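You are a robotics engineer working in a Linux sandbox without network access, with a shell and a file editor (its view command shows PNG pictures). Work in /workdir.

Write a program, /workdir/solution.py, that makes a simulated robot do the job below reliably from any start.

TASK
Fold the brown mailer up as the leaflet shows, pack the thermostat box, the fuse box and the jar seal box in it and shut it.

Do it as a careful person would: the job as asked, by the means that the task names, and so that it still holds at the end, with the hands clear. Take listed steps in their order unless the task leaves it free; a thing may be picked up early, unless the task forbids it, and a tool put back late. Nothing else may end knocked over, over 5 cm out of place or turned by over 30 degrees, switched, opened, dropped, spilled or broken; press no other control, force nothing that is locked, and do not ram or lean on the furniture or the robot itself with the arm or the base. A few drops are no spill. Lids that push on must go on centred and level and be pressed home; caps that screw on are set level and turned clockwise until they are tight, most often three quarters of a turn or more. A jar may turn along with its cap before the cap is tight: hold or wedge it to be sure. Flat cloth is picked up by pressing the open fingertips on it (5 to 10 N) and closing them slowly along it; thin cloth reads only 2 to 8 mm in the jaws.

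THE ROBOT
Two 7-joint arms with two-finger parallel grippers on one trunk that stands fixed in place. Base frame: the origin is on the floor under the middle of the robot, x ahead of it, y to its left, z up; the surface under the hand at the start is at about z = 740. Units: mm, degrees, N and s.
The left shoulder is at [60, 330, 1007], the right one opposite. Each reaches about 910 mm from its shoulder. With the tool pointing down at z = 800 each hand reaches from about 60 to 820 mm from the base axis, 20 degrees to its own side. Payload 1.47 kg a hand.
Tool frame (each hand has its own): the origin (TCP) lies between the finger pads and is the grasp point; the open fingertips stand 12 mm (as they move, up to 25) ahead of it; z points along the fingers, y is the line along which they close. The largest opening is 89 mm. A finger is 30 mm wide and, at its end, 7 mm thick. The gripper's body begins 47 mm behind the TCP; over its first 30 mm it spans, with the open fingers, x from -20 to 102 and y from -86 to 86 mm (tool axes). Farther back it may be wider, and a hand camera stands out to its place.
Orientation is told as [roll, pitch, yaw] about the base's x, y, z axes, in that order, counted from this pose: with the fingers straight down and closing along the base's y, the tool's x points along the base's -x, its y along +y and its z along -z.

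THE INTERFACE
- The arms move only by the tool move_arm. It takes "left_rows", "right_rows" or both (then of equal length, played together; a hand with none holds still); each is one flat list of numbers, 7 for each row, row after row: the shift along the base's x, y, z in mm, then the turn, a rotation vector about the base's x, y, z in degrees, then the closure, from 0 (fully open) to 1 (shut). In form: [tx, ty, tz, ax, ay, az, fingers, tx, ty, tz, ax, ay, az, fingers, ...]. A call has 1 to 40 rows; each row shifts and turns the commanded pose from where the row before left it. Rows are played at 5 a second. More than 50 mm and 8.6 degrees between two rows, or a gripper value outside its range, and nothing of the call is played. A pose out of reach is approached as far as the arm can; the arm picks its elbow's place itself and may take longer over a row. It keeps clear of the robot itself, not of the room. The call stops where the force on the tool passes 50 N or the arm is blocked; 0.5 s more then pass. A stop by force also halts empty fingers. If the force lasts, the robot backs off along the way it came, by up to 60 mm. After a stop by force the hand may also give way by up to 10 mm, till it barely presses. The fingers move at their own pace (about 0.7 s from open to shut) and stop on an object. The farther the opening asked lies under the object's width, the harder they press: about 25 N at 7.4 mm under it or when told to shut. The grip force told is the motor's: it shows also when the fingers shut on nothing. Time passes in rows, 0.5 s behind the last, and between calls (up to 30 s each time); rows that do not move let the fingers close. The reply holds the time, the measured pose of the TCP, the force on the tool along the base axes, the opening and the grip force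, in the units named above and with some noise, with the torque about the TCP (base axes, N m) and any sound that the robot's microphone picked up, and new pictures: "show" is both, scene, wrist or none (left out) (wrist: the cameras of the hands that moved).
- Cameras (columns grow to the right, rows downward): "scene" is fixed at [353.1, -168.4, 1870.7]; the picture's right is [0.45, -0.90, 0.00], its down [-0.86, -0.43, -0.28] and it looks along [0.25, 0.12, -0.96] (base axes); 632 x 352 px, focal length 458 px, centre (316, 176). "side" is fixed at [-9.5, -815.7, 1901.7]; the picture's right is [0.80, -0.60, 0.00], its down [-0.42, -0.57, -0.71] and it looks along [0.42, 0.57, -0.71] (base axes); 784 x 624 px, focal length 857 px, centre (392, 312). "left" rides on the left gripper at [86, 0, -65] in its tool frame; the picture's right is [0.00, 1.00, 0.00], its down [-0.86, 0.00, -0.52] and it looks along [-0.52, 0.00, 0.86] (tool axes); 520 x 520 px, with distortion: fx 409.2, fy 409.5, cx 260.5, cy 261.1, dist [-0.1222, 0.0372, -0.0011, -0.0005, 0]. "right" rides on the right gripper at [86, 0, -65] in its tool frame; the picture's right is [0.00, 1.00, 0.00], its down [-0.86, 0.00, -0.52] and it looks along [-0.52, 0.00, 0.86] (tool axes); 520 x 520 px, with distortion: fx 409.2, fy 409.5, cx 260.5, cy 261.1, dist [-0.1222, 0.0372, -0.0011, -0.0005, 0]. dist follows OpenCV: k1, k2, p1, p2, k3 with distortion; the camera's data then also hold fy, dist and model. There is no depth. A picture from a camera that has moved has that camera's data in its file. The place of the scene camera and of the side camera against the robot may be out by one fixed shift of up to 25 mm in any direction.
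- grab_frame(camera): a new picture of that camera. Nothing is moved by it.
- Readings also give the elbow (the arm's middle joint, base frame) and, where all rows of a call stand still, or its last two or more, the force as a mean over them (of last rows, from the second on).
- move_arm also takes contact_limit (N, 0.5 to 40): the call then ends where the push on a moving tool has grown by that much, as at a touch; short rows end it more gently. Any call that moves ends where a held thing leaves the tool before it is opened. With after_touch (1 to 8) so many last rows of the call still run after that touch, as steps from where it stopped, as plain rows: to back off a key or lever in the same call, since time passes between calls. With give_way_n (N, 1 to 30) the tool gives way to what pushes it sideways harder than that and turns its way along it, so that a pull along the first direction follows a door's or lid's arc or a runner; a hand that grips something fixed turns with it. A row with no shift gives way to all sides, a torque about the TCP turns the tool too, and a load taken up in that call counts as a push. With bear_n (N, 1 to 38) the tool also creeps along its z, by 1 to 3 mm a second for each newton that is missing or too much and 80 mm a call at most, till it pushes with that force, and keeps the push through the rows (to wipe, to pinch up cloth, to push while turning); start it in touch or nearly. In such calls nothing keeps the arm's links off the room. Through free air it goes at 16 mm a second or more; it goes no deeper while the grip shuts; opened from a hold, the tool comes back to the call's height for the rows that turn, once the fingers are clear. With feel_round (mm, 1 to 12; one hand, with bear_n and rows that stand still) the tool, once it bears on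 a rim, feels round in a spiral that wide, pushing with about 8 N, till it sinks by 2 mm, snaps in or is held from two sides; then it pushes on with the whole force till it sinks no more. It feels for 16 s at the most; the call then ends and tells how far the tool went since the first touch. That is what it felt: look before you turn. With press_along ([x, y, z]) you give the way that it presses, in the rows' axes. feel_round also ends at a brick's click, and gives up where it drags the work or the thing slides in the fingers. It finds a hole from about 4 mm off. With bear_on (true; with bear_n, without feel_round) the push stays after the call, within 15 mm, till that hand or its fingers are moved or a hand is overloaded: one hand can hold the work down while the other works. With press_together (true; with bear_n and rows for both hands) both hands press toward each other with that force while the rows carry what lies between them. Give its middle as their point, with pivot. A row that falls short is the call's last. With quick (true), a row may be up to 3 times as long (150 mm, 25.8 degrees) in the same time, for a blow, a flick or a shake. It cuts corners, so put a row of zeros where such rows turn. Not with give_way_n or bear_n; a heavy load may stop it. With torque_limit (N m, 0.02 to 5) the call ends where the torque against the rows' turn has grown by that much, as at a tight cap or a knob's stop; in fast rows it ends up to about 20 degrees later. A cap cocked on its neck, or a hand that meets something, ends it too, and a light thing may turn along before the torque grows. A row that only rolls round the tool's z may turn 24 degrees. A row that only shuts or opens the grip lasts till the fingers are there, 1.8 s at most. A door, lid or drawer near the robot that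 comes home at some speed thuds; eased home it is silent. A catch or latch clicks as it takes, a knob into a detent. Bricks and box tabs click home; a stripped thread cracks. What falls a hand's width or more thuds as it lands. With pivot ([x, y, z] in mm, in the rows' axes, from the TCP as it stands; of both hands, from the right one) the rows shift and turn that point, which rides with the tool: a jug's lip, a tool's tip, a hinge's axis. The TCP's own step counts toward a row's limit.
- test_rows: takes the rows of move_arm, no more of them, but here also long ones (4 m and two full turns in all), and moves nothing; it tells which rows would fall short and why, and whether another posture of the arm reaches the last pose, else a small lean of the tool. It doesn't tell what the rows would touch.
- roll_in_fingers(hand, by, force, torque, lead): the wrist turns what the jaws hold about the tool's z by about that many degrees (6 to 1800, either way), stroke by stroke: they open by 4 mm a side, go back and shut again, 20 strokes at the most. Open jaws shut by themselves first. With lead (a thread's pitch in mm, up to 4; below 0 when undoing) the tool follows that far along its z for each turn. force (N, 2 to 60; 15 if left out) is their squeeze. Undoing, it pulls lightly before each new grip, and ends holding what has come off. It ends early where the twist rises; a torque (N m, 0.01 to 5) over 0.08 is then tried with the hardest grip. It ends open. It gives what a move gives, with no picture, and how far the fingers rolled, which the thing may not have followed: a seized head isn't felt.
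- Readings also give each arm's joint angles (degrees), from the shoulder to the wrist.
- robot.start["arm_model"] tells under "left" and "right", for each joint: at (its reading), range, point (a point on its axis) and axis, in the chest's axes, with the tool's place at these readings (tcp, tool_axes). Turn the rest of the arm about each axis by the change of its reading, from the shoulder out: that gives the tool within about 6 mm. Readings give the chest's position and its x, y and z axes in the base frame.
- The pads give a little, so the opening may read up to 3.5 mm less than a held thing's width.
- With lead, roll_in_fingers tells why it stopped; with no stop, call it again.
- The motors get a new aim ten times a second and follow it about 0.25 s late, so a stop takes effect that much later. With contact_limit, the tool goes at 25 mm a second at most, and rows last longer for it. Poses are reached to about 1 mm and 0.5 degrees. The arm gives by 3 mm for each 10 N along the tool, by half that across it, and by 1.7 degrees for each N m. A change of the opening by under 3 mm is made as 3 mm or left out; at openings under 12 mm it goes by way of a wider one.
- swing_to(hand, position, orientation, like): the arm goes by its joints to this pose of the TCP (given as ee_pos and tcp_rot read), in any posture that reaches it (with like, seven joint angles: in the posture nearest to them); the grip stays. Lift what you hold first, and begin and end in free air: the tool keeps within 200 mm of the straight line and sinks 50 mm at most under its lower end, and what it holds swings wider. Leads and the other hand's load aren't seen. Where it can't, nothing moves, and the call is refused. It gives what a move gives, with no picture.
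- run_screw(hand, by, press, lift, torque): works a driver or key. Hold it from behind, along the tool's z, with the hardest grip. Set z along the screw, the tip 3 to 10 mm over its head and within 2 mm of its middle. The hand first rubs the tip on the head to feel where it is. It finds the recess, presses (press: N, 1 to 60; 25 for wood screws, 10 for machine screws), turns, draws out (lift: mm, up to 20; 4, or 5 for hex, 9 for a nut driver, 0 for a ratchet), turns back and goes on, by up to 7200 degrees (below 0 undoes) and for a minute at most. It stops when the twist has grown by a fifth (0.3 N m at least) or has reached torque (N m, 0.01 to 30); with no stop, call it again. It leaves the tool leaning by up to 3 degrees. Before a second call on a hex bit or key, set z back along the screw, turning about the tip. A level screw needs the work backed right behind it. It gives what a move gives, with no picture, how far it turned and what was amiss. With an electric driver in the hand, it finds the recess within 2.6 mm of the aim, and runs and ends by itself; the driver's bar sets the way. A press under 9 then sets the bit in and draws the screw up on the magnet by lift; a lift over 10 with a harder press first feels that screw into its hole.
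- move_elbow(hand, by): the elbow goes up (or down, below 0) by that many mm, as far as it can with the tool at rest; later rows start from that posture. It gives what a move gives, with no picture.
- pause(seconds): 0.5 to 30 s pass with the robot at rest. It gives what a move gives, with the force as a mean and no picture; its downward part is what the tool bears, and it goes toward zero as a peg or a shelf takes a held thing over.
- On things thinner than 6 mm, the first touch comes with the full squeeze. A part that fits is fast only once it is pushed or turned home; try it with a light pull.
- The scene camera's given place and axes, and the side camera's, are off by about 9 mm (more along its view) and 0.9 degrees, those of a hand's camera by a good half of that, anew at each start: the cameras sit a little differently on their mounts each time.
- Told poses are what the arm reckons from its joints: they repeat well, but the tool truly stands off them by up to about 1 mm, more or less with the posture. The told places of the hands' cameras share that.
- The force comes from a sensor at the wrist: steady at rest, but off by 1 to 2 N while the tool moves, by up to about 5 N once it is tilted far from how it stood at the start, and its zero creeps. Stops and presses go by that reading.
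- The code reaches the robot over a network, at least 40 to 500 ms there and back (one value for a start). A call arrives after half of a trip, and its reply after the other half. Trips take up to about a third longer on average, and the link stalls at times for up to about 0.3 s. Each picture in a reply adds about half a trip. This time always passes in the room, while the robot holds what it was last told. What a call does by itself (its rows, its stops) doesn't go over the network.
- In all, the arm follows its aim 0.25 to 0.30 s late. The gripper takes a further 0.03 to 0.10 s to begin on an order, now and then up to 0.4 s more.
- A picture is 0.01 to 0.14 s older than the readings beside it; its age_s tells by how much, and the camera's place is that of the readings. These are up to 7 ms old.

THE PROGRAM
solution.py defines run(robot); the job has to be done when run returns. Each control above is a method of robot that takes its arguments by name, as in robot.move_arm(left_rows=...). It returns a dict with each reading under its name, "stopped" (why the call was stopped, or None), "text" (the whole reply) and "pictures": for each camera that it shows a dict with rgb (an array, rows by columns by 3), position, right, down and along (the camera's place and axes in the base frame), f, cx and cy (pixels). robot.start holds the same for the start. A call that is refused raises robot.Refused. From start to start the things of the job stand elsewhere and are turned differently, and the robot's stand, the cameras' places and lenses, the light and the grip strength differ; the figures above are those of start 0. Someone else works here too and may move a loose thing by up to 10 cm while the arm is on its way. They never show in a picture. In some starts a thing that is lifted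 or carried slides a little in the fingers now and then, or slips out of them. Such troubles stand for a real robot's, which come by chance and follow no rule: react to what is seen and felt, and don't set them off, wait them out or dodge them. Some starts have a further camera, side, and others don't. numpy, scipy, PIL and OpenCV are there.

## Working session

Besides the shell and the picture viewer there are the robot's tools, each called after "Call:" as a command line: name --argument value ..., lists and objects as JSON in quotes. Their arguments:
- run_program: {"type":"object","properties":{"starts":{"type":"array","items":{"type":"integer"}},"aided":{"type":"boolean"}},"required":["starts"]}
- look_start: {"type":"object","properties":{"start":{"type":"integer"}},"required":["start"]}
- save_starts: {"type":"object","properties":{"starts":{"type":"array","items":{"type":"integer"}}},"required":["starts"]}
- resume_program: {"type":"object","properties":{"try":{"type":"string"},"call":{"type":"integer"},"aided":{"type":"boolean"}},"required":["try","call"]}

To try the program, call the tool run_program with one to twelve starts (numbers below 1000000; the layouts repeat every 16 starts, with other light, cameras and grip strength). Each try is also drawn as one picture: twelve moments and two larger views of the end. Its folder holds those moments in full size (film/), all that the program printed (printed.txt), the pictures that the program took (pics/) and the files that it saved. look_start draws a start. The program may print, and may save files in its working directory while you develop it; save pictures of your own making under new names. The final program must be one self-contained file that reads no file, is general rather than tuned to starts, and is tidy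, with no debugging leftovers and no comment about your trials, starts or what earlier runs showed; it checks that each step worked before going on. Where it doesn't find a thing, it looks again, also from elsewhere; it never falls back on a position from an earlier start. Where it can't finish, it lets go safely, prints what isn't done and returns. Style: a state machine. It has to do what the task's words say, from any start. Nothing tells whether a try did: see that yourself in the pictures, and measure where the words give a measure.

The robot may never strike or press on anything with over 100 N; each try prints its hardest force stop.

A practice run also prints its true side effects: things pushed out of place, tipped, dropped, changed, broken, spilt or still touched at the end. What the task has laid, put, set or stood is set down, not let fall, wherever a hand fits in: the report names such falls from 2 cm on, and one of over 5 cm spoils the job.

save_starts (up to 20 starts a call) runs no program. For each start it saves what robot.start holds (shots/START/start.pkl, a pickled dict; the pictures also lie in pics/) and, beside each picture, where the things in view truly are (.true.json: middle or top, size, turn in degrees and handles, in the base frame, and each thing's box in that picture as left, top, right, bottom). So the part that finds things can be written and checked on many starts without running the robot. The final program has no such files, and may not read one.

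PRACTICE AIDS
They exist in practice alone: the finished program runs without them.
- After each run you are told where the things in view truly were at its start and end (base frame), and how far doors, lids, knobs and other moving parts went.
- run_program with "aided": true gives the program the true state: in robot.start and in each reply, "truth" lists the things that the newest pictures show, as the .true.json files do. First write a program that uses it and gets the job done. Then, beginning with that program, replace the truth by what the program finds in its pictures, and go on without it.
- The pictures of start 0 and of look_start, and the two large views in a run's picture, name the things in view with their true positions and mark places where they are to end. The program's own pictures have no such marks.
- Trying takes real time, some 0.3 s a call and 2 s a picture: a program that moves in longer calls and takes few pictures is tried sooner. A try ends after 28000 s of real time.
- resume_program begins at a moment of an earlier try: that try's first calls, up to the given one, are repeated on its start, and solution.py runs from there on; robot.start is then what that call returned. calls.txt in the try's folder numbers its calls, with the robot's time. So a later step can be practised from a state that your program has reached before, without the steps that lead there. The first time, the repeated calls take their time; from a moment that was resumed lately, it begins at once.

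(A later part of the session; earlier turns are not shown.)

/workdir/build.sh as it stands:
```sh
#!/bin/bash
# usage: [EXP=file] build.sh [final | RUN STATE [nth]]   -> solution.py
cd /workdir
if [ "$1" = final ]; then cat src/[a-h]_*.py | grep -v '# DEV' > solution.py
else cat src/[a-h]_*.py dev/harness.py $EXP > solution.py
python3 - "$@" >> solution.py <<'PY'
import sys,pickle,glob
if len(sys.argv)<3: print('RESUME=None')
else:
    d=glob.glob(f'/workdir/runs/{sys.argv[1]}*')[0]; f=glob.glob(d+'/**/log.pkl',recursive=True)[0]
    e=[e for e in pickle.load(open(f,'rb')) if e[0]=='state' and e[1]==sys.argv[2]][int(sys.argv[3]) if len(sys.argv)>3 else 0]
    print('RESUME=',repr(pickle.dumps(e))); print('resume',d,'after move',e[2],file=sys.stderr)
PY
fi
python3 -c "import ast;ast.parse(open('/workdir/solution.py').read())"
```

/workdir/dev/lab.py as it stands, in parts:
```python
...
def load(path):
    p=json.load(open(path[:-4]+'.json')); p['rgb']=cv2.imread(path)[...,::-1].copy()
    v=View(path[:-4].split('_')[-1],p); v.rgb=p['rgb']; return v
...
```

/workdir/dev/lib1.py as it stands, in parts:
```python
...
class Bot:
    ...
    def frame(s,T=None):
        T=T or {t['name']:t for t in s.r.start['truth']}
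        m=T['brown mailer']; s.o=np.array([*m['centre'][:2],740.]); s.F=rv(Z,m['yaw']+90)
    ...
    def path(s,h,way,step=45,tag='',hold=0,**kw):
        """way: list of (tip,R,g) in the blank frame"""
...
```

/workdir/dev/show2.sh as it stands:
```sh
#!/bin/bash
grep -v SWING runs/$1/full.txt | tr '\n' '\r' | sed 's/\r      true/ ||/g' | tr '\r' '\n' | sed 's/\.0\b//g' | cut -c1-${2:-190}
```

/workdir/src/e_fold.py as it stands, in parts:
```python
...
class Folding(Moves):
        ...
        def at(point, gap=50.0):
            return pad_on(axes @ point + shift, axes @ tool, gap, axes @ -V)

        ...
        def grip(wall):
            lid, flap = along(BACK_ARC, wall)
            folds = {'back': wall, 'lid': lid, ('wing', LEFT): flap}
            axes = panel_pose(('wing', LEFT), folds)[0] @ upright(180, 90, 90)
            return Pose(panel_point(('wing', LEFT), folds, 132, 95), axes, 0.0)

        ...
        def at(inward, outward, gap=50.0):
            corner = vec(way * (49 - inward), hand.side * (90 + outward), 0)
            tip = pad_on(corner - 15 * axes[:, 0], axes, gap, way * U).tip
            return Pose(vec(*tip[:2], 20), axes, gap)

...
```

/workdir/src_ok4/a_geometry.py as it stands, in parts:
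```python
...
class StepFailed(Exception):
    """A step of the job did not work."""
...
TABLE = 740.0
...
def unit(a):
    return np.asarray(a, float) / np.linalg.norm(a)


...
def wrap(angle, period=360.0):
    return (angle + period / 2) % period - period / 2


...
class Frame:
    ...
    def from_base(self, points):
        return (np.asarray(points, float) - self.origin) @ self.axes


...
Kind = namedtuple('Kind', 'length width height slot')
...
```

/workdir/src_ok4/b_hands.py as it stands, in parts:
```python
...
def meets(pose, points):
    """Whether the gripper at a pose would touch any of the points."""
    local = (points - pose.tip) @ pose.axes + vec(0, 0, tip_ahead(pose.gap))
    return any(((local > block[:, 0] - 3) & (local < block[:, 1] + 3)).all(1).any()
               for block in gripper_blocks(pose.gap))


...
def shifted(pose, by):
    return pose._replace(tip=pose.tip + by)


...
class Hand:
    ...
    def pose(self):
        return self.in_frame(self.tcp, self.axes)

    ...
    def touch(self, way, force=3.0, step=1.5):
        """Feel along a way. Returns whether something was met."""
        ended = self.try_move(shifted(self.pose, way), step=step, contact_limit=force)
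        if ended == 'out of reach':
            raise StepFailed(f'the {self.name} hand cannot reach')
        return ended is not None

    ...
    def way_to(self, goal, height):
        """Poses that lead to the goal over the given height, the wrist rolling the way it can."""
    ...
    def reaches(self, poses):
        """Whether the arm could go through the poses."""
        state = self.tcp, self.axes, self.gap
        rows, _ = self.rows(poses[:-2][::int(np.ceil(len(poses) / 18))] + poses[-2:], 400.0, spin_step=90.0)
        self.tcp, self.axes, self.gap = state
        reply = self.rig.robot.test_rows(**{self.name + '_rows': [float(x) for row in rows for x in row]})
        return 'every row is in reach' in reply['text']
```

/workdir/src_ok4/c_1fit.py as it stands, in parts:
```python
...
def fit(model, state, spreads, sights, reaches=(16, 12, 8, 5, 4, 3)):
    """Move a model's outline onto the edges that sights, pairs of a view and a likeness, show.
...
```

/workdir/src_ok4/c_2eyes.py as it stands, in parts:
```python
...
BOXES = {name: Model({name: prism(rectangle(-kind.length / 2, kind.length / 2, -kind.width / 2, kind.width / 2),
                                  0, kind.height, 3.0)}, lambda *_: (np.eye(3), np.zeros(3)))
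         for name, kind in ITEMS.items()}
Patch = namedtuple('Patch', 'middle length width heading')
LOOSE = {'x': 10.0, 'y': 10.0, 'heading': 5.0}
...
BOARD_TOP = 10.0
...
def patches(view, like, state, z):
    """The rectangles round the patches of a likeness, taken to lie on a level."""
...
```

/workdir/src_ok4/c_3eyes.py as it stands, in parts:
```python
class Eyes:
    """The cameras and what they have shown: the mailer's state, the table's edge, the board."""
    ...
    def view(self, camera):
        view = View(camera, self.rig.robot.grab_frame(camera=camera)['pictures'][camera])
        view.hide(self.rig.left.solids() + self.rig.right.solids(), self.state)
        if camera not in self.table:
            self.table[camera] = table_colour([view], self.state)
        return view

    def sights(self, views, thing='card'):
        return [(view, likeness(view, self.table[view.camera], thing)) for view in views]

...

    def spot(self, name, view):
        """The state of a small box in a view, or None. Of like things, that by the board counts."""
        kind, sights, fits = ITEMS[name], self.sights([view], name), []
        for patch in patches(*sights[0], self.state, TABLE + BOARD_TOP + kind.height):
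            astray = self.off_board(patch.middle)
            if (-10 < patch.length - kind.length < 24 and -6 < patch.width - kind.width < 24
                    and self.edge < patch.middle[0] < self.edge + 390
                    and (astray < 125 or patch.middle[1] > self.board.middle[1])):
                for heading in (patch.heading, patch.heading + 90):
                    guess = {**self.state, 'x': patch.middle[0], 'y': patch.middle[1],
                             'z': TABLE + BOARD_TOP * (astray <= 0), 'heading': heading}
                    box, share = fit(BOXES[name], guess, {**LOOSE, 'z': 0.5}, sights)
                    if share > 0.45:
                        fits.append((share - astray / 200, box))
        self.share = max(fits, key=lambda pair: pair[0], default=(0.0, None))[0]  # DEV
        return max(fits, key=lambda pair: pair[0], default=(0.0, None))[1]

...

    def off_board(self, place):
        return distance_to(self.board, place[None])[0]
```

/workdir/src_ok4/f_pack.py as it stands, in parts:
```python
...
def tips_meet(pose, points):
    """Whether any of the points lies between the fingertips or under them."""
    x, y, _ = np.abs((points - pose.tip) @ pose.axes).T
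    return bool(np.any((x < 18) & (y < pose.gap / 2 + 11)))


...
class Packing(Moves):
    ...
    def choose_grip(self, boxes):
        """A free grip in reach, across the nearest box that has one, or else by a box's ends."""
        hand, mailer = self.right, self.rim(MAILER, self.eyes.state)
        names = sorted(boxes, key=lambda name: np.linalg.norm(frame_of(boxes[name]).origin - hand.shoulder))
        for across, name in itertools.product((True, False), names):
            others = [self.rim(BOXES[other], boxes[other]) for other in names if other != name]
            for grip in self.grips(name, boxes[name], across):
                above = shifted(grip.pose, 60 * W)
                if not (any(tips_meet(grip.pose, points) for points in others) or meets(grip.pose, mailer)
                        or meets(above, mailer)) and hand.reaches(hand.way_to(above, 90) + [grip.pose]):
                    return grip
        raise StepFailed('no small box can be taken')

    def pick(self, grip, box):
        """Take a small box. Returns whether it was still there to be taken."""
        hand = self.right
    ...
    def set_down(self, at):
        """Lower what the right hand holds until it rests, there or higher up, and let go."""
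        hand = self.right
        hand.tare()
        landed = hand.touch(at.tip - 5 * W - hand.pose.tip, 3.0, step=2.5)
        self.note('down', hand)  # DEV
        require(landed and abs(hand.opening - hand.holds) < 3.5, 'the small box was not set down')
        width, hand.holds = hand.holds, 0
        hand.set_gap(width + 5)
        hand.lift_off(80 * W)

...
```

View /tmp/a.png

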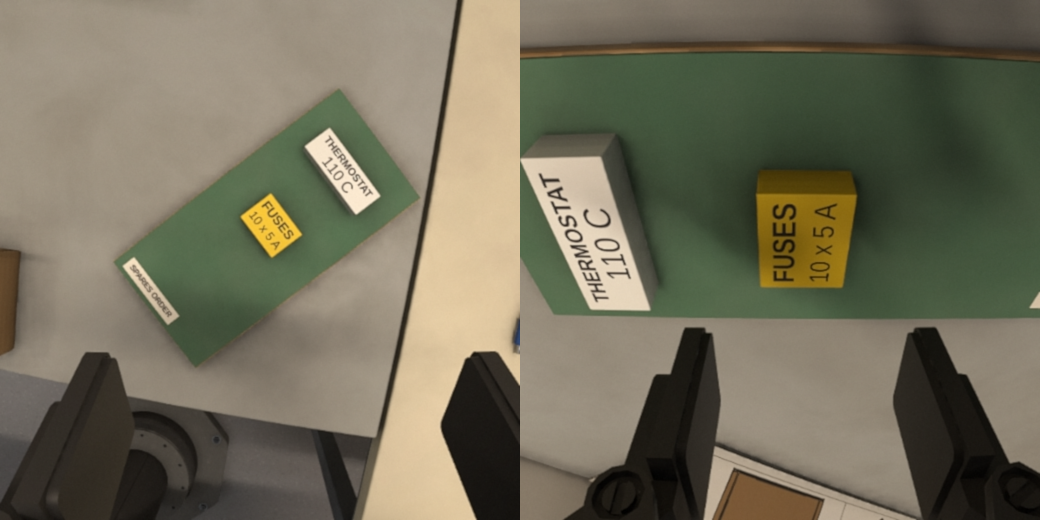

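```bash
cd /workdir && grep -n -A8 "^SHADES" src/*.py | cut -c1-170; sed -n '/^class Model/,/^def frame_of/p;/^def agreement/,/^def [b-z]/p;/^BOXES/,+2p' src/c_1fit.py | head -120; python3 - <<'E'
import glob
from PIL import Image
f=sorted(glob.glob('runs/082_start5/pics/*right.png'))
print(f[-4:])
im=Image.new('RGB',(1040,520))
for i,g in enumerate(f[-3:-1]): im.paste(Image.open(g).convert('RGB'),(520*i,0))
im.resize((780,390)).save('/tmp/a.png')
E
```

```text
src/c_2eyes.py:16:SHADES = {
src/c_2eyes.py-17-    'card': [(0, 0.0, 0.42), (0, 0.95, 0.75), (1, -0.2, -0.1), (1, 0.3, 0.2)],
src/c_2eyes.py-18-    'board': [(1, 0.06, 0.18), (0, 0.3, 0.15)],
src/c_2eyes.py-19-    'fuse box': [(0, 0.3, 0.85), (1, 0.12, 0.24)],
src/c_2eyes.py-20-    'jar seal box': [(1, 0.0, -0.22)],
src/c_2eyes.py-21-    'thermostat box': [(0, 0.25, 0.15), (1, 0.14, 0.07), (1, -0.14, -0.07), (2, -0.05, 0.27)],
src/c_2eyes.py-22-}
src/c_2eyes.py-23-
src/c_2eyes.py-24-
class Model:
    """A thing made of convex solids whose places follow from a state, a dict of numbers."""

    def __init__(self, prisms, pose_of):
        self.prisms, self.pose_of = prisms, pose_of

    def placed(self, state):
        """The rim points of each solid in the base frame, and the rims' ways."""
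        frame = frame_of(state)
        solids, ways = [], []
        for name, (points, way) in self.prisms.items():
            axes, shift = self.pose_of(name, state)
            solids.append(frame.to_base(points @ axes.T + shift))
            ways.append(way @ (frame.axes @ axes).T)
        return solids, np.vstack(ways)


def silhouette(view, solids, ways, state):
    """Which rim points lie on the outline in a view, their pixels and the outward normals."""
    points = np.vstack(solids)
    pixels = view.project(points, state)
    normals = (view.project(points + ways, state) - pixels) @ [[0, 1], [-1, 0]]
    normals /= np.linalg.norm(normals, axis=1, keepdims=True) + 1e-9
    mask = view.cover(solids, state)
    normals[sample(mask, pixels + 2 * normals) > 0.5] *= -1
    outer = np.max([sample(mask, pixels + k * normals) for k in (1.5, 3.5, 6)], axis=0) < 0.5
    chosen = np.flatnonzero(outer & view.shows(pixels, 8) & (sample(mask, pixels - 2 * normals) > 0.5))
    return chosen, pixels[chosen], normals[chosen]


def find_edges(view, likeness, pixels, normals, reach):
    """How far along each normal the likeness falls from 1 to 0, whether it does, and if in sight."""
    offsets = np.arange(-reach - 3, reach + 4)
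    line = pixels[:, None] + offsets[:, None] * normals[:, None]
    like = sample(likeness, line)
    fall = (like[:, :-4] + like[:, 1:-3] - like[:, 3:-1] - like[:, 4:]) / 2
    hidden = ndimage.maximum_filter1d(sample(view.hidden, line) > 0.3, 7, axis=1)[:, 2:-2]
    merit = np.where(hidden, 0, fall) * np.exp(-0.5 * (offsets[2:-2] / reach) ** 2)
    best, rows = 1 + np.argmax(merit[:, 1:-1], axis=1), np.arange(len(pixels))
    before, peak, after = (fall[rows, best + k] for k in (-1, 0, 1))
    between = np.clip(0.5 * (after - before) / np.maximum(2 * peak - before - after, 1e-3), -0.5, 0.5)
    return offsets[2 + best] + between, (peak > 0.35) & ~hidden[rows, best], ~hidden[:, reach + 1]


def agreement(model, state, sights):
def agreement(model, state, sights):
    """The share of a model's outline in sight that has an edge within about 2 mm."""
    """The share of a model's outline in sight that has an edge within about 2 mm."""
    solids, ways = model.placed(state)
    solids, ways = model.placed(state)
    matched = in_sight = 0
    matched = in_sight = 0
    for view, likeness in sights:
    for view, likeness in sights:
        chosen, pixels, normals = silhouette(view, solids, ways, state)
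        chosen, pixels, normals = silhouette(view, solids, ways, state)
        offset, found, clear = find_edges(view, likeness, pixels, normals, 6)
        offset, found, clear = find_edges(view, likeness, pixels, normals, 6)
        scale = view.focal[0] / np.linalg.norm(np.vstack(solids)[chosen] - view.position, axis=1)
        scale = view.focal[0] / np.linalg.norm(np.vstack(solids)[chosen] - view.position, axis=1)
        matched += np.sum(found & clear & (np.abs(offset) < np.maximum(2 * scale, 1.8)))
        matched += np.sum(found & clear & (np.abs(offset) < np.maximum(2 * scale, 1.8)))
        in_sight += np.sum(clear)
        in_sight += np.sum(clear)
    return matched / max(in_sight, 30)
    return matched / max(in_sight, 30)




def fit(model, state, spreads, sights, reaches=(16, 12, 8, 5, 4, 3)):
def fit(model, state, spreads, sights, reaches=(16, 12, 8, 5, 4, 3)):
    """Move a model's outline onto the edges that sights, pairs of a view and a likeness, show.

    spreads tells for each free number of the state how far off it may be. Returns the new state
    and its agreement with the sights.
    """
    keys, prior, state = list(spreads), state, {**dict.fromkeys(spreads, 0.0), **state}
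    spread = np.array([spreads[key] for key in keys], float)
    for reach in reaches:
        solids, ways = model.placed(state)
        nudged = [{**state, key: state[key] + 0.05} for key in keys]
        moved = [np.vstack(model.placed(other)[0]) for other in nudged]
        slopes = [np.diag(1 / spread)]
        misses = [np.array([prior.get(key, 0.0) - state[key] for key in keys]) / spread]
        for view, likeness in sights:
            chosen, pixels, normals = silhouette(view, solids, ways, state)
            offset, found, _ = find_edges(view, likeness, pixels, normals, reach)
            weight = found / np.sqrt(1 + (4 * offset / reach) ** 2) / 2.0
            slopes.append(np.stack([((view.project(points[chosen], other) - pixels) * normals).sum(1)
                                    for points, other in zip(moved, nudged)], 1) / 0.05 * weight[:, None])
            misses.append(offset * weight)
        step = np.linalg.lstsq(np.vstack(slopes), np.concatenate(misses), rcond=None)[0]
        state.update({key: state[key] + change for key, change in zip(keys, step)})
    return state, agreement(model, state, sights)
['runs/082_start5/pics/359_right.png', 'runs/082_start5/pics/362_right.png', 'runs/082_start5/pics/364_right.png', 'runs/082_start5/pics/368_right.png']
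```

View /tmp/a.png

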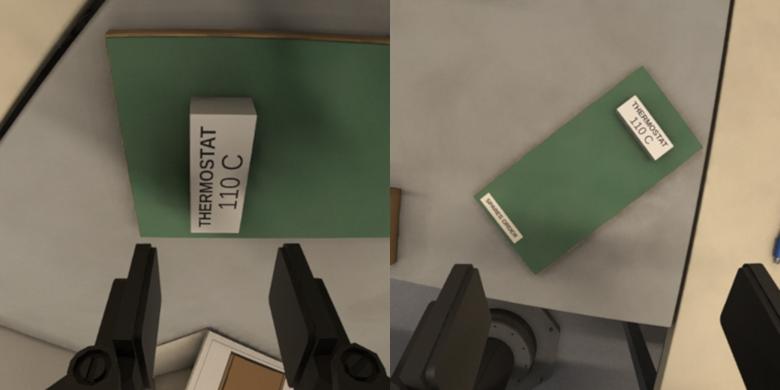

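```bash
cd /workdir && cat dev/replay.py | head -30; grep -n "Kind\|ITEMS\b" src/*.py | cut -c1-140 | head -12; sed -n 12,16p src/c_2eyes.py
```

```text
"""offline replay of the follow entries of a run"""
import sys; sys.path.insert(0,'/workdir/dev')
from lab import *
import lab
SH={'front wall':'front','back wall':'back','lid':'lid','tuck flap':'tuck'}
for n,s in(('left',1),('right',-1)):
    SH.update({f'{n} front ear':('front ear',s),f'{n} back ear':('back ear',s),f'{n} outer wall':('outer',s),f'{n} wall top':('top',s),f'{n} inner wall':('inner',s),f'{n} lid wing':('wing',s)})
def entries(run):
    d=glob.glob(f'/workdir/runs/{run}*')[0]; log=pickle.load(open(d+'/log.pkl','rb')); vs={}
    files=sorted(f for f in glob.glob(d+'/pics/*.png') if not f.split('/')[-1].startswith('000'))
    for e in log:
        if e[0]=='view': vs[e[1]]=(files[e[1]-1],e[3])
    def view(i):
        v=load(vs[i][0]); v.hidden=np.unpackbits(vs[i][1])[:v.dark.size].reshape(v.dark.shape); v.index=i; return v
    for e in log:
        if e[0]=='follow':
            _,idx,guess,unsure,T,table=e; views=[view(i) for i in idx]
            m=T.get('brown mailer'); tf={SH[n[13:]]:t['now'] for n,t in T.items() if n[13:] in SH and 'now' in t}
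            yield dict(idx=idx,guess=guess,unsure=unsure,place=m and np.array([*m['centre'][:2],m['yaw']+90]),folds=tf,sights=[(v,likeness(v,table[v.camera],'card')) for v in views])
def err(s,e): return np.array([s['x'],s['y'],s['heading']])-e['place']
if __name__=='__main__':
    for e in entries(sys.argv[1]):
        g={**e['guess'],**{k:v for k,v in e['folds'].items() if abs(v)>3}}
        s,sh=settle(e['sights'],g,())
        print(e['idx'][0],''.join(v.camera[0] for v,_ in e['sights']),err(s,e),f'{sh:.2f}','|',*[err(settle([x],s,())[0],e) for x in e['sights']])
src/a_geometry.py:133:Kind = namedtuple('Kind', 'length width height slot')
src/a_geometry.py:134:ITEMS = {'thermostat box': Kind(76, 28, 17, 5), 'fuse box': Kind(46, 34, 16, 46),
src/a_geometry.py:135:         'jar seal box': Kind(50, 44, 16, -41)}
src/c_2eyes.py:8:         for name, kind in ITEMS.items()}
src/c_3eyes.py:85:        kind, sights, fits = ITEMS[name], self.sights([view], name), []
src/f_pack.py:57:        kind, foot = ITEMS[name], self.foot(box)
src/f_pack.py:127:        at = Pose(vec(3, ITEMS[name].slot, CARD + grip_height(lean)), upright(0, 180, lean), hand.gap)
src/h_states.py:172:        boxes = self.find_boxes([name for name in ITEMS if name not in self.packed])
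src/h_states.py:184:        return 'pack' if len(self.packed) < len(ITEMS) else 'tuck'
BOARD_TOP = 10.0
CAMERA_AT, CAMERA_AIM = vec(86, 0, -65), unit((-0.44, 0, 0.90))

# Warmth and greenness as they differ from the grey table's: where the likeness begins and is full.
SHADES = {
```

```bash
cd /workdir && python3 - <<'E'
p='src/a_geometry.py'; s=open(p).read()
a=s.index("Kind = namedtuple")
s=s[:a]+"""Kind = namedtuple('Kind', 'length width height slot shades')
ITEMS = {'thermostat box': Kind(76, 28, 17, 5, ('white', 'shaded white')),
         'fuse box': Kind(46, 34, 16, 46, ('yellow',)),
         'jar seal box': Kind(50, 44, 16, -41, ('pink',))}
"""
open(p,'w').write(s)
p='src/c_2eyes.py'; s=open(p).read()
s=s.replace("# Warmth and greenness as they differ from the grey table's: where the likeness begins and is full.","# Warmth, greenness and brightness as they differ from the table's: where a likeness begins and is full.")
s=s.replace("    'fuse box': [","    'yellow': [").replace("    'jar seal box': [","    'pink': [")
s=s.replace("    'thermostat box': [(0, 0.25, 0.15), (1, 0.14, 0.07), (1, -0.14, -0.07), (2, -0.05, 0.27)],\n","    'white': [(0, 0.25, 0.15), (1, 0.14, 0.07), (1, -0.14, -0.07), (2, -0.05, 0.27)],\n    'shaded white': [(0, 0.25, 0.15), (1, 0.22, 0.08), (1, -0.14, -0.07)],\n")
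open(p,'w').write(s)
p='src/c_3eyes.py'; s=open(p).read()
a=s.index("    def spot("); b=s.index("    def off_board")
s=s[:a]+'''    def fit_box(self, name, guess, view, spreads):
        """The best fit of a small box near a guess, and its agreement with the view."""
        return max((fit(BOXES[name], guess, spreads, self.sights([view], shade), (24, 16, 12, 8, 5, 4))
                    for shade in ITEMS[name].shades), key=lambda pair: pair[1])

    def spot(self, name, view):
        """The state of a small box in a view, or None. Of like things, that by the board counts."""
        kind, fits = ITEMS[name], []
        for patch in [patch for shade in kind.shades for patch in
                      patches(*self.sights([view], shade)[0], self.state, TABLE + BOARD_TOP + kind.height)]:
            astray = self.off_board(patch.middle)
            if (-10 < patch.length - kind.length < 28 and -6 < patch.width - kind.width < 24
                    and self.edge < patch.middle[0] < self.edge + 390
                    and (astray < 125 or patch.middle[1] > self.board.middle[1])):
                for heading in (patch.heading, patch.heading + 90):
                    guess = {**self.state, 'x': patch.middle[0], 'y': patch.middle[1],
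                             'z': TABLE + BOARD_TOP * (astray <= 0), 'heading': heading}
                    box, share = self.fit_box(name, guess, view, {**LOOSE, 'z': 0.5})
                    if share > 0.45:
                        fits.append((share - astray / 200, box))
        self.share = max(fits, key=lambda pair: pair[0], default=(0.0, None))[0]  # DEV
        return max(fits, key=lambda pair: pair[0], default=(0.0, None))[1]

    def refine(self, name, box, view):
        """The state of a small box in a view if it is still about where it was, or None."""
        box, share = self.fit_box(name, box, view, LOOSE)
        self.share = share  # DEV
        return box if share > 0.4 else None

'''+s[b:]
open(p,'w').write(s)
E
./build.sh; cat > dev/items.py <<'E'
"""offline replay of spot/refine entries"""
import sys; sys.path.insert(0,'/workdir/dev')
from lab import *
for run in sys.argv[1:]:
    d=glob.glob(f'/workdir/runs/{run}*')[0]; log=pickle.load(open(d+'/log.pkl','rb')); vs={}; out=[]; seen=set()
    files=sorted(f for f in glob.glob(d+'/pics/*.png') if not f.split('/')[-1].startswith('000'))
    eyes=Eyes(None)
    for e in log:
        if e[0]=='view': vs[e[1]]=(files[e[1]-1],e[3])
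        if e[0]=='state': eyes.edge=e[5]; eyes.board=e[6] and Patch(*e[6])
        if e[0] in('spot','refine'):
            _,name,i,state,t,eyes.table=e
            if name[0]!='t' or sum(k==e[0] for k,_ in seen)>1: continue
            seen.add((e[0],i))
            v=load(vs[i][0]); v.hidden=np.unpackbits(vs[i][1])[:v.dark.size].reshape(v.dark.shape)
            eyes.state=state; b=eyes.spot(name,v) if e[0]=='spot' else eyes.refine(name,state,v)
            out.append(f"{e[0][0]} {eyes.share:.2f} "+(str(np.round([b['x']-t['centre'][0],b['y']-t['centre'][1],wrap(b['heading']-t['yaw'],180)],1)) if b and t else str(bool(b))))
    print(run,' | '.join(out))
E
head -5 dev/lab.py; python3 dev/items.py 082_start1 082_start3 082_start5 082_start6 059_start0 059_start13 060_start2
```

```text
"""offline loader: exec the sources, helpers to draw"""
import glob,json,pickle,numpy as np,cv2
G={}
for f in ['a_geometry','b_hands']+[p.split('/')[-1][:-3] for p in sorted(glob.glob('/workdir/src/c_*.py'))]:
    exec(compile(open(f'/workdir/src/{f}.py').read(),f,'exec'),G)
082_start1 s 0.99 [ 1.5 -1.   0.2] | s 0.99 [ 1.5 -1.2  0.2] | r 1.00 [ 1.1 -1.   0.1] | r 1.00 [ 0.2 -0.9  0.2]
082_start3 s 0.86 [1.3 0.2 0.4] | s 0.97 [1.9 0.6 0.4] | r 1.00 [0.7 0.4 0.3]
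082_start5 s 1.00 [ 1.8 -1.1  0.7] | s 1.00 [ 1.8 -1.   0.7] | r 1.00 [ 1.  -1.1  0.9] | r 1.00 [ 1.  -1.1  0.6]
082_start6 s 0.95 [-0.9 -1.  -0.5] | r 1.00 [-0.1 -1.6 -0.6]
059_start0 s 0.95 [ 0.7  1.  -0.6] | s 0.97 [-0.2  1.3 -0.6] | r 1.00 [-0.3  2.8 -0.6]
059_start13 s 0.97 [-1.3  0.6  0. ] | s 0.97 [-1.4  0.6  0.1] | r 1.00 [-0.9  0.6 -0. ]
060_start2 s 0.95 [-1.1  0.3 -0.1] | r 1.00 [-0.   1.7  0.3]
```

```bash
cd /workdir && dev/show2.sh 082_start1 150 | awk '/STATE pack/,/STATE tuck/' | grep -v '^    spot' | head -32; sed -n '268,276p' runs/082_start1/calls.txt | cut -c1-100
```

```text
STATE pack t=532 #243 
    refine jar seal box p64 [ 708.1 -138.5  750.1   82.2] 1.00 [ 0.1 -0.5  0.2]
gripped t=551 #251 r [ 124.6 -260.3   17.4] F [ 0.6  0.6 -1.5] gap 43.6 
    see p65 sl [568.5 116.4   3.2] err [-0.5  0.4  0.2] 0.95 eRB=83/89
over t=569 #258 r [  2.7 -41.5  82.8] F [ 0.3  1.  -1.4] gap 43.6 
down t=577 #260 r [  3.2 -41.3  11.7] F [-0.1  0.3 -0.2] gap 43.6 
STATE pack t=583 #263 
    refine fuse box p68 [ 787.4 -149.7  750.1   82.2] 1.00 [ 0.4 -0.7  0.2]
    REACH #271 right hand out of reach, approached as far as the arm can: row 1 (row 1: the arm is stretched; short by 3 mm and 0 degrees) [ 785.  -15
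pack: the right hand stopped: out of reach
    REACH #273 right hand out of reach, approached as far as the arm can: row 5 (row 5: the arm is stretched; short by 7 mm and 0 degrees) [ 780.7 -17
    REACH #274 right hand out of reach, approached as far as the arm can: row 1 (row 1: the arm is stretched; short by 21 mm and 0 degrees) [ 778.6 -1
STATE pack t=616 #277 
    see p69 slr [569.1 111.7   3.4] err [ 0.1 -0.3  0.4] 0.95 
    refine fuse box p73 [ 787.5 -149.2  750.1   82.1] 1.00 [ 0.5 -0.2  0.1]
gripped t=658 #293 r [ 202.6 -274.3   19.6] F [-0.1 -0.4  0.7] gap 33.5 
    see p74 sl [568.2 112.2   3.5] err [-0.8  0.2  0.5] 0.95 eRB=82/89
over t=679 #301 r [ 2.8 46.6 84.3] F [-0.  -0.1 -0.4] gap 33.5 
down t=687 #303 r [ 2.7 47.  14.1] F [-0.2  0.1 -0.1] gap 33.5 
STATE pack t=692 #306 
    refine thermostat box p77 [ 867.5 -160.8  750.    82.1] 0.51 [ 1.5 -0.8  0.1]
gripped t=716 #323 r [ 282.4 -290.8   22.4] F [-0.3  0.2 -0.1] gap 75.1 
down t=725 #327 r [ 111.9 -258.5   19.4] F [-0.8 -0.6  1.8] gap 75.1 
pack: the small box was not set down
STATE pack t=751 #335 
    see p78 slr [569.1 114.4   3.1] err [ 0.1 -0.6  0.1] 0.95 
    refine thermostat box p82 [ 693.1 -139.8  749.9   82.1] 0.68 [ 0.1 -0.8  0.1]
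gripped t=786 #349 r [ 110.1 -259.6   17.5] F [ 0.7 -0.4  0.8] gap 27.6 
    see p83 sl [568.1 115.2   3.2] err [-0.9  0.2  0.2] 0.95 eRB=82/89
over t=805 #357 r [ 2.4  5.1 82.5] F [ 0.4 -0.1  0.1] gap 27.6 
down t=813 #359 r [ 2.8  5.5 11.7] F [0.4 0.5 0.8] gap 27.6 
STATE tuck t=819 #362 
268 597.7 s move_arm
269 599.1 s move_arm
270 599.4 s grab_frame
271 600.6 s move_arm
272 601.9 s move_arm
273 603.7 s move_arm
274 605.0 s move_arm
275 606.2 s move_arm
276 608.1 s move_arm
```

```bash
cd /workdir && python3 - <<'E'
p='src/f_pack.py'; s=open(p).read()
old=s[s.index("                above = shifted(grip.pose, 60 * W)\n"):s.index("        raise StepFailed('no small box can be taken')")]
s=s.replace(old,"""                above = shifted(grip.pose, 60 * W)
                if any(tips_meet(grip.pose, points) for points in others) or meets(grip.pose, mailer):
                    continue
                spare = 9 * unit(above.tip - self.rig.frame.from_base(hand.shoulder))
                if not meets(above, mailer) and hand.reaches(hand.way_to(shifted(above, spare), 90)
                                                             + [shifted(grip.pose, spare)]):
                    return grip
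""")
s=s.replace("hand.touch(at.tip - 5 * W - hand.pose.tip, 3.0, step=2.5)","hand.touch(at.tip - 10 * W - hand.pose.tip, 3.0, step=2.5)")
open(p,'w').write(s)
E
./build.sh; python3 dev/fake.py 0 1 4 7 | grep -v "^The" | cut -c1-170
```

```text
   ear back [0. 0. 0.]
   ear front [0. 0. 0.]
   ear back [0. 0. 0.]
   ear front [0. 0. 0.]
0 t 747 places [517 200  12] [555 205  15] [570 115   3] [('jar ', 12, True), ('fuse', 12, True), ('ther', 12, True)]
     ('back_wall', 'left') 0 3 [ -19.   46.  -11.  104.   72.  101. -175.] [540. 325. 821.]
     ('left_side', 'left') 68 41 [ -50.  118.  162.   90.  105.  -95. -175.] [497. 425. 996.]
     ('right_side', 'left') 68 41 [ -50.  118.  162.   90.  105.  -95. -175.] [497. 425. 996.]
     ('slide_to_boxes', 'left') 71 59 [ -32.  108.  163.   61.  101.  -95. -175.] [559. 342. 996.]
     ('tuck', 'left') 71 59 [ -32.  108.  163.   61.  101.  -95. -175.] [559. 342. 996.]
     ('left_wing', 'left') 141 47 [ -26.  118.  162.   82.   95.  -95. -175.] [585. 234. 860.]
     ('shut', 'left') 71 59 [ -32.  108.  163.   61.  101.  -95. -175.] [559. 342. 996.]
   ear back [0. 0. 0.]
   ear front [0. 0. 0.]
   ear back [0. 0. 0.]
   ear front [0. 0. 0.]
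1 t 765 places [564 200  12] [555 205  15] [570 115   3] [('jar ', 12, True), ('fuse', 25, True), ('ther', 32, False), ('ther', 12, True)]
     ('back_wall', 'left') 0 3 [ -17.   47.  -13.  103.   73.  102. -175.] [548. 325. 821.]
     ('left_side', 'left') 68 41 [ -50.  118.  162.   90.  105.  -95. -175.] [497. 425. 996.]
     ('right_side', 'left') 68 41 [ -50.  118.  162.   90.  105.  -95. -175.] [497. 425. 996.]
     ('slide_to_boxes', 'left') 71 59 [ -32.  108.  163.   61.  101.  -95. -175.] [559. 342. 996.]
     ('tuck', 'left') 71 59 [ -32.  108.  163.   61.  101.  -95. -175.] [559. 342. 996.]
     ('left_wing', 'left') 141 47 [ -26.  118.  162.   81.   95.  -95. -175.] [585. 234. 860.]
     ('shut', 'left') 71 59 [ -32.  108.  163.   61.  101.  -95. -175.] [559. 342. 996.]
   ear back [0. 0. 0.]
   ear front [0. 0. 0.]
   ear back [0. 0. 0.]
   ear front [0. 0. 0.]
4 t 753 places [513 200  12] [555 205  15] [570 115   3] [('ther', 12, True), ('fuse', 12, True), ('jar ', 12, False), ('jar ', 12, True)]
     ('back_wall', 'left') 0 3 [ -19.   46.  -11.  104.   72.  101. -175.] [540. 325. 821.]
     ('left_side', 'left') 69 41 [ -50.  118.  162.   90.  105.  -95. -175.] [497. 425. 996.]
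     ('right_side', 'left') 69 41 [ -50.  118.  162.   90.  105.  -95. -175.] [497. 425. 996.]
     ('slide_to_boxes', 'left') 71 59 [ -32.  108.  163.   61.  101.  -95. -175.] [559. 342. 996.]
     ('tuck', 'left') 71 59 [ -32.  108.  163.   61.  101.  -95. -175.] [559. 342. 996.]
     ('left_wing', 'left') 140 49 [ -25.  118.  163.   79.   95.  -95. -175.] [584. 242. 860.]
     ('shut', 'left') 71 59 [ -32.  108.  163.   61.  101.  -95. -175.] [559. 342. 996.]
   ear back [0. 0. 0.]
   ear front [0. 0. 0.]
   ear back [0. 0. 0.]
   ear front [0. 0. 0.]
7 t 736 places [517 200  12] [555 205  15] [570 115   3] [('jar ', 12, True), ('fuse', 12, True), ('ther', 12, True)]
     ('back_wall', 'left') 0 2 [ -24.   45.   -5.  105.   69.   98. -175.] [540. 325. 821.]
     ('left_side', 'left') 68 41 [ -50.  118.  162.   90.  105.  -95. -175.] [497. 425. 996.]
     ('right_side', 'left') 68 41 [ -50.  118.  162.   90.  105.  -95. -175.] [497. 425. 996.]
     ('slide_to_boxes', 'left') 71 59 [ -32.  108.  163.   61.  101.  -95. -175.] [559. 342. 996.]
     ('tuck', 'left') 71 59 [ -32.  108.  163.   61.  101.  -95. -175.] [559. 342. 996.]
     ('left_wing', 'left') 141 47 [ -26.  118.  162.   81.   95.  -95. -175.] [585. 234. 860.]
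     ('shut', 'left') 71 59 [ -32.  108.  163.   61.  101.  -95. -175.] [559. 342. 996.]
```

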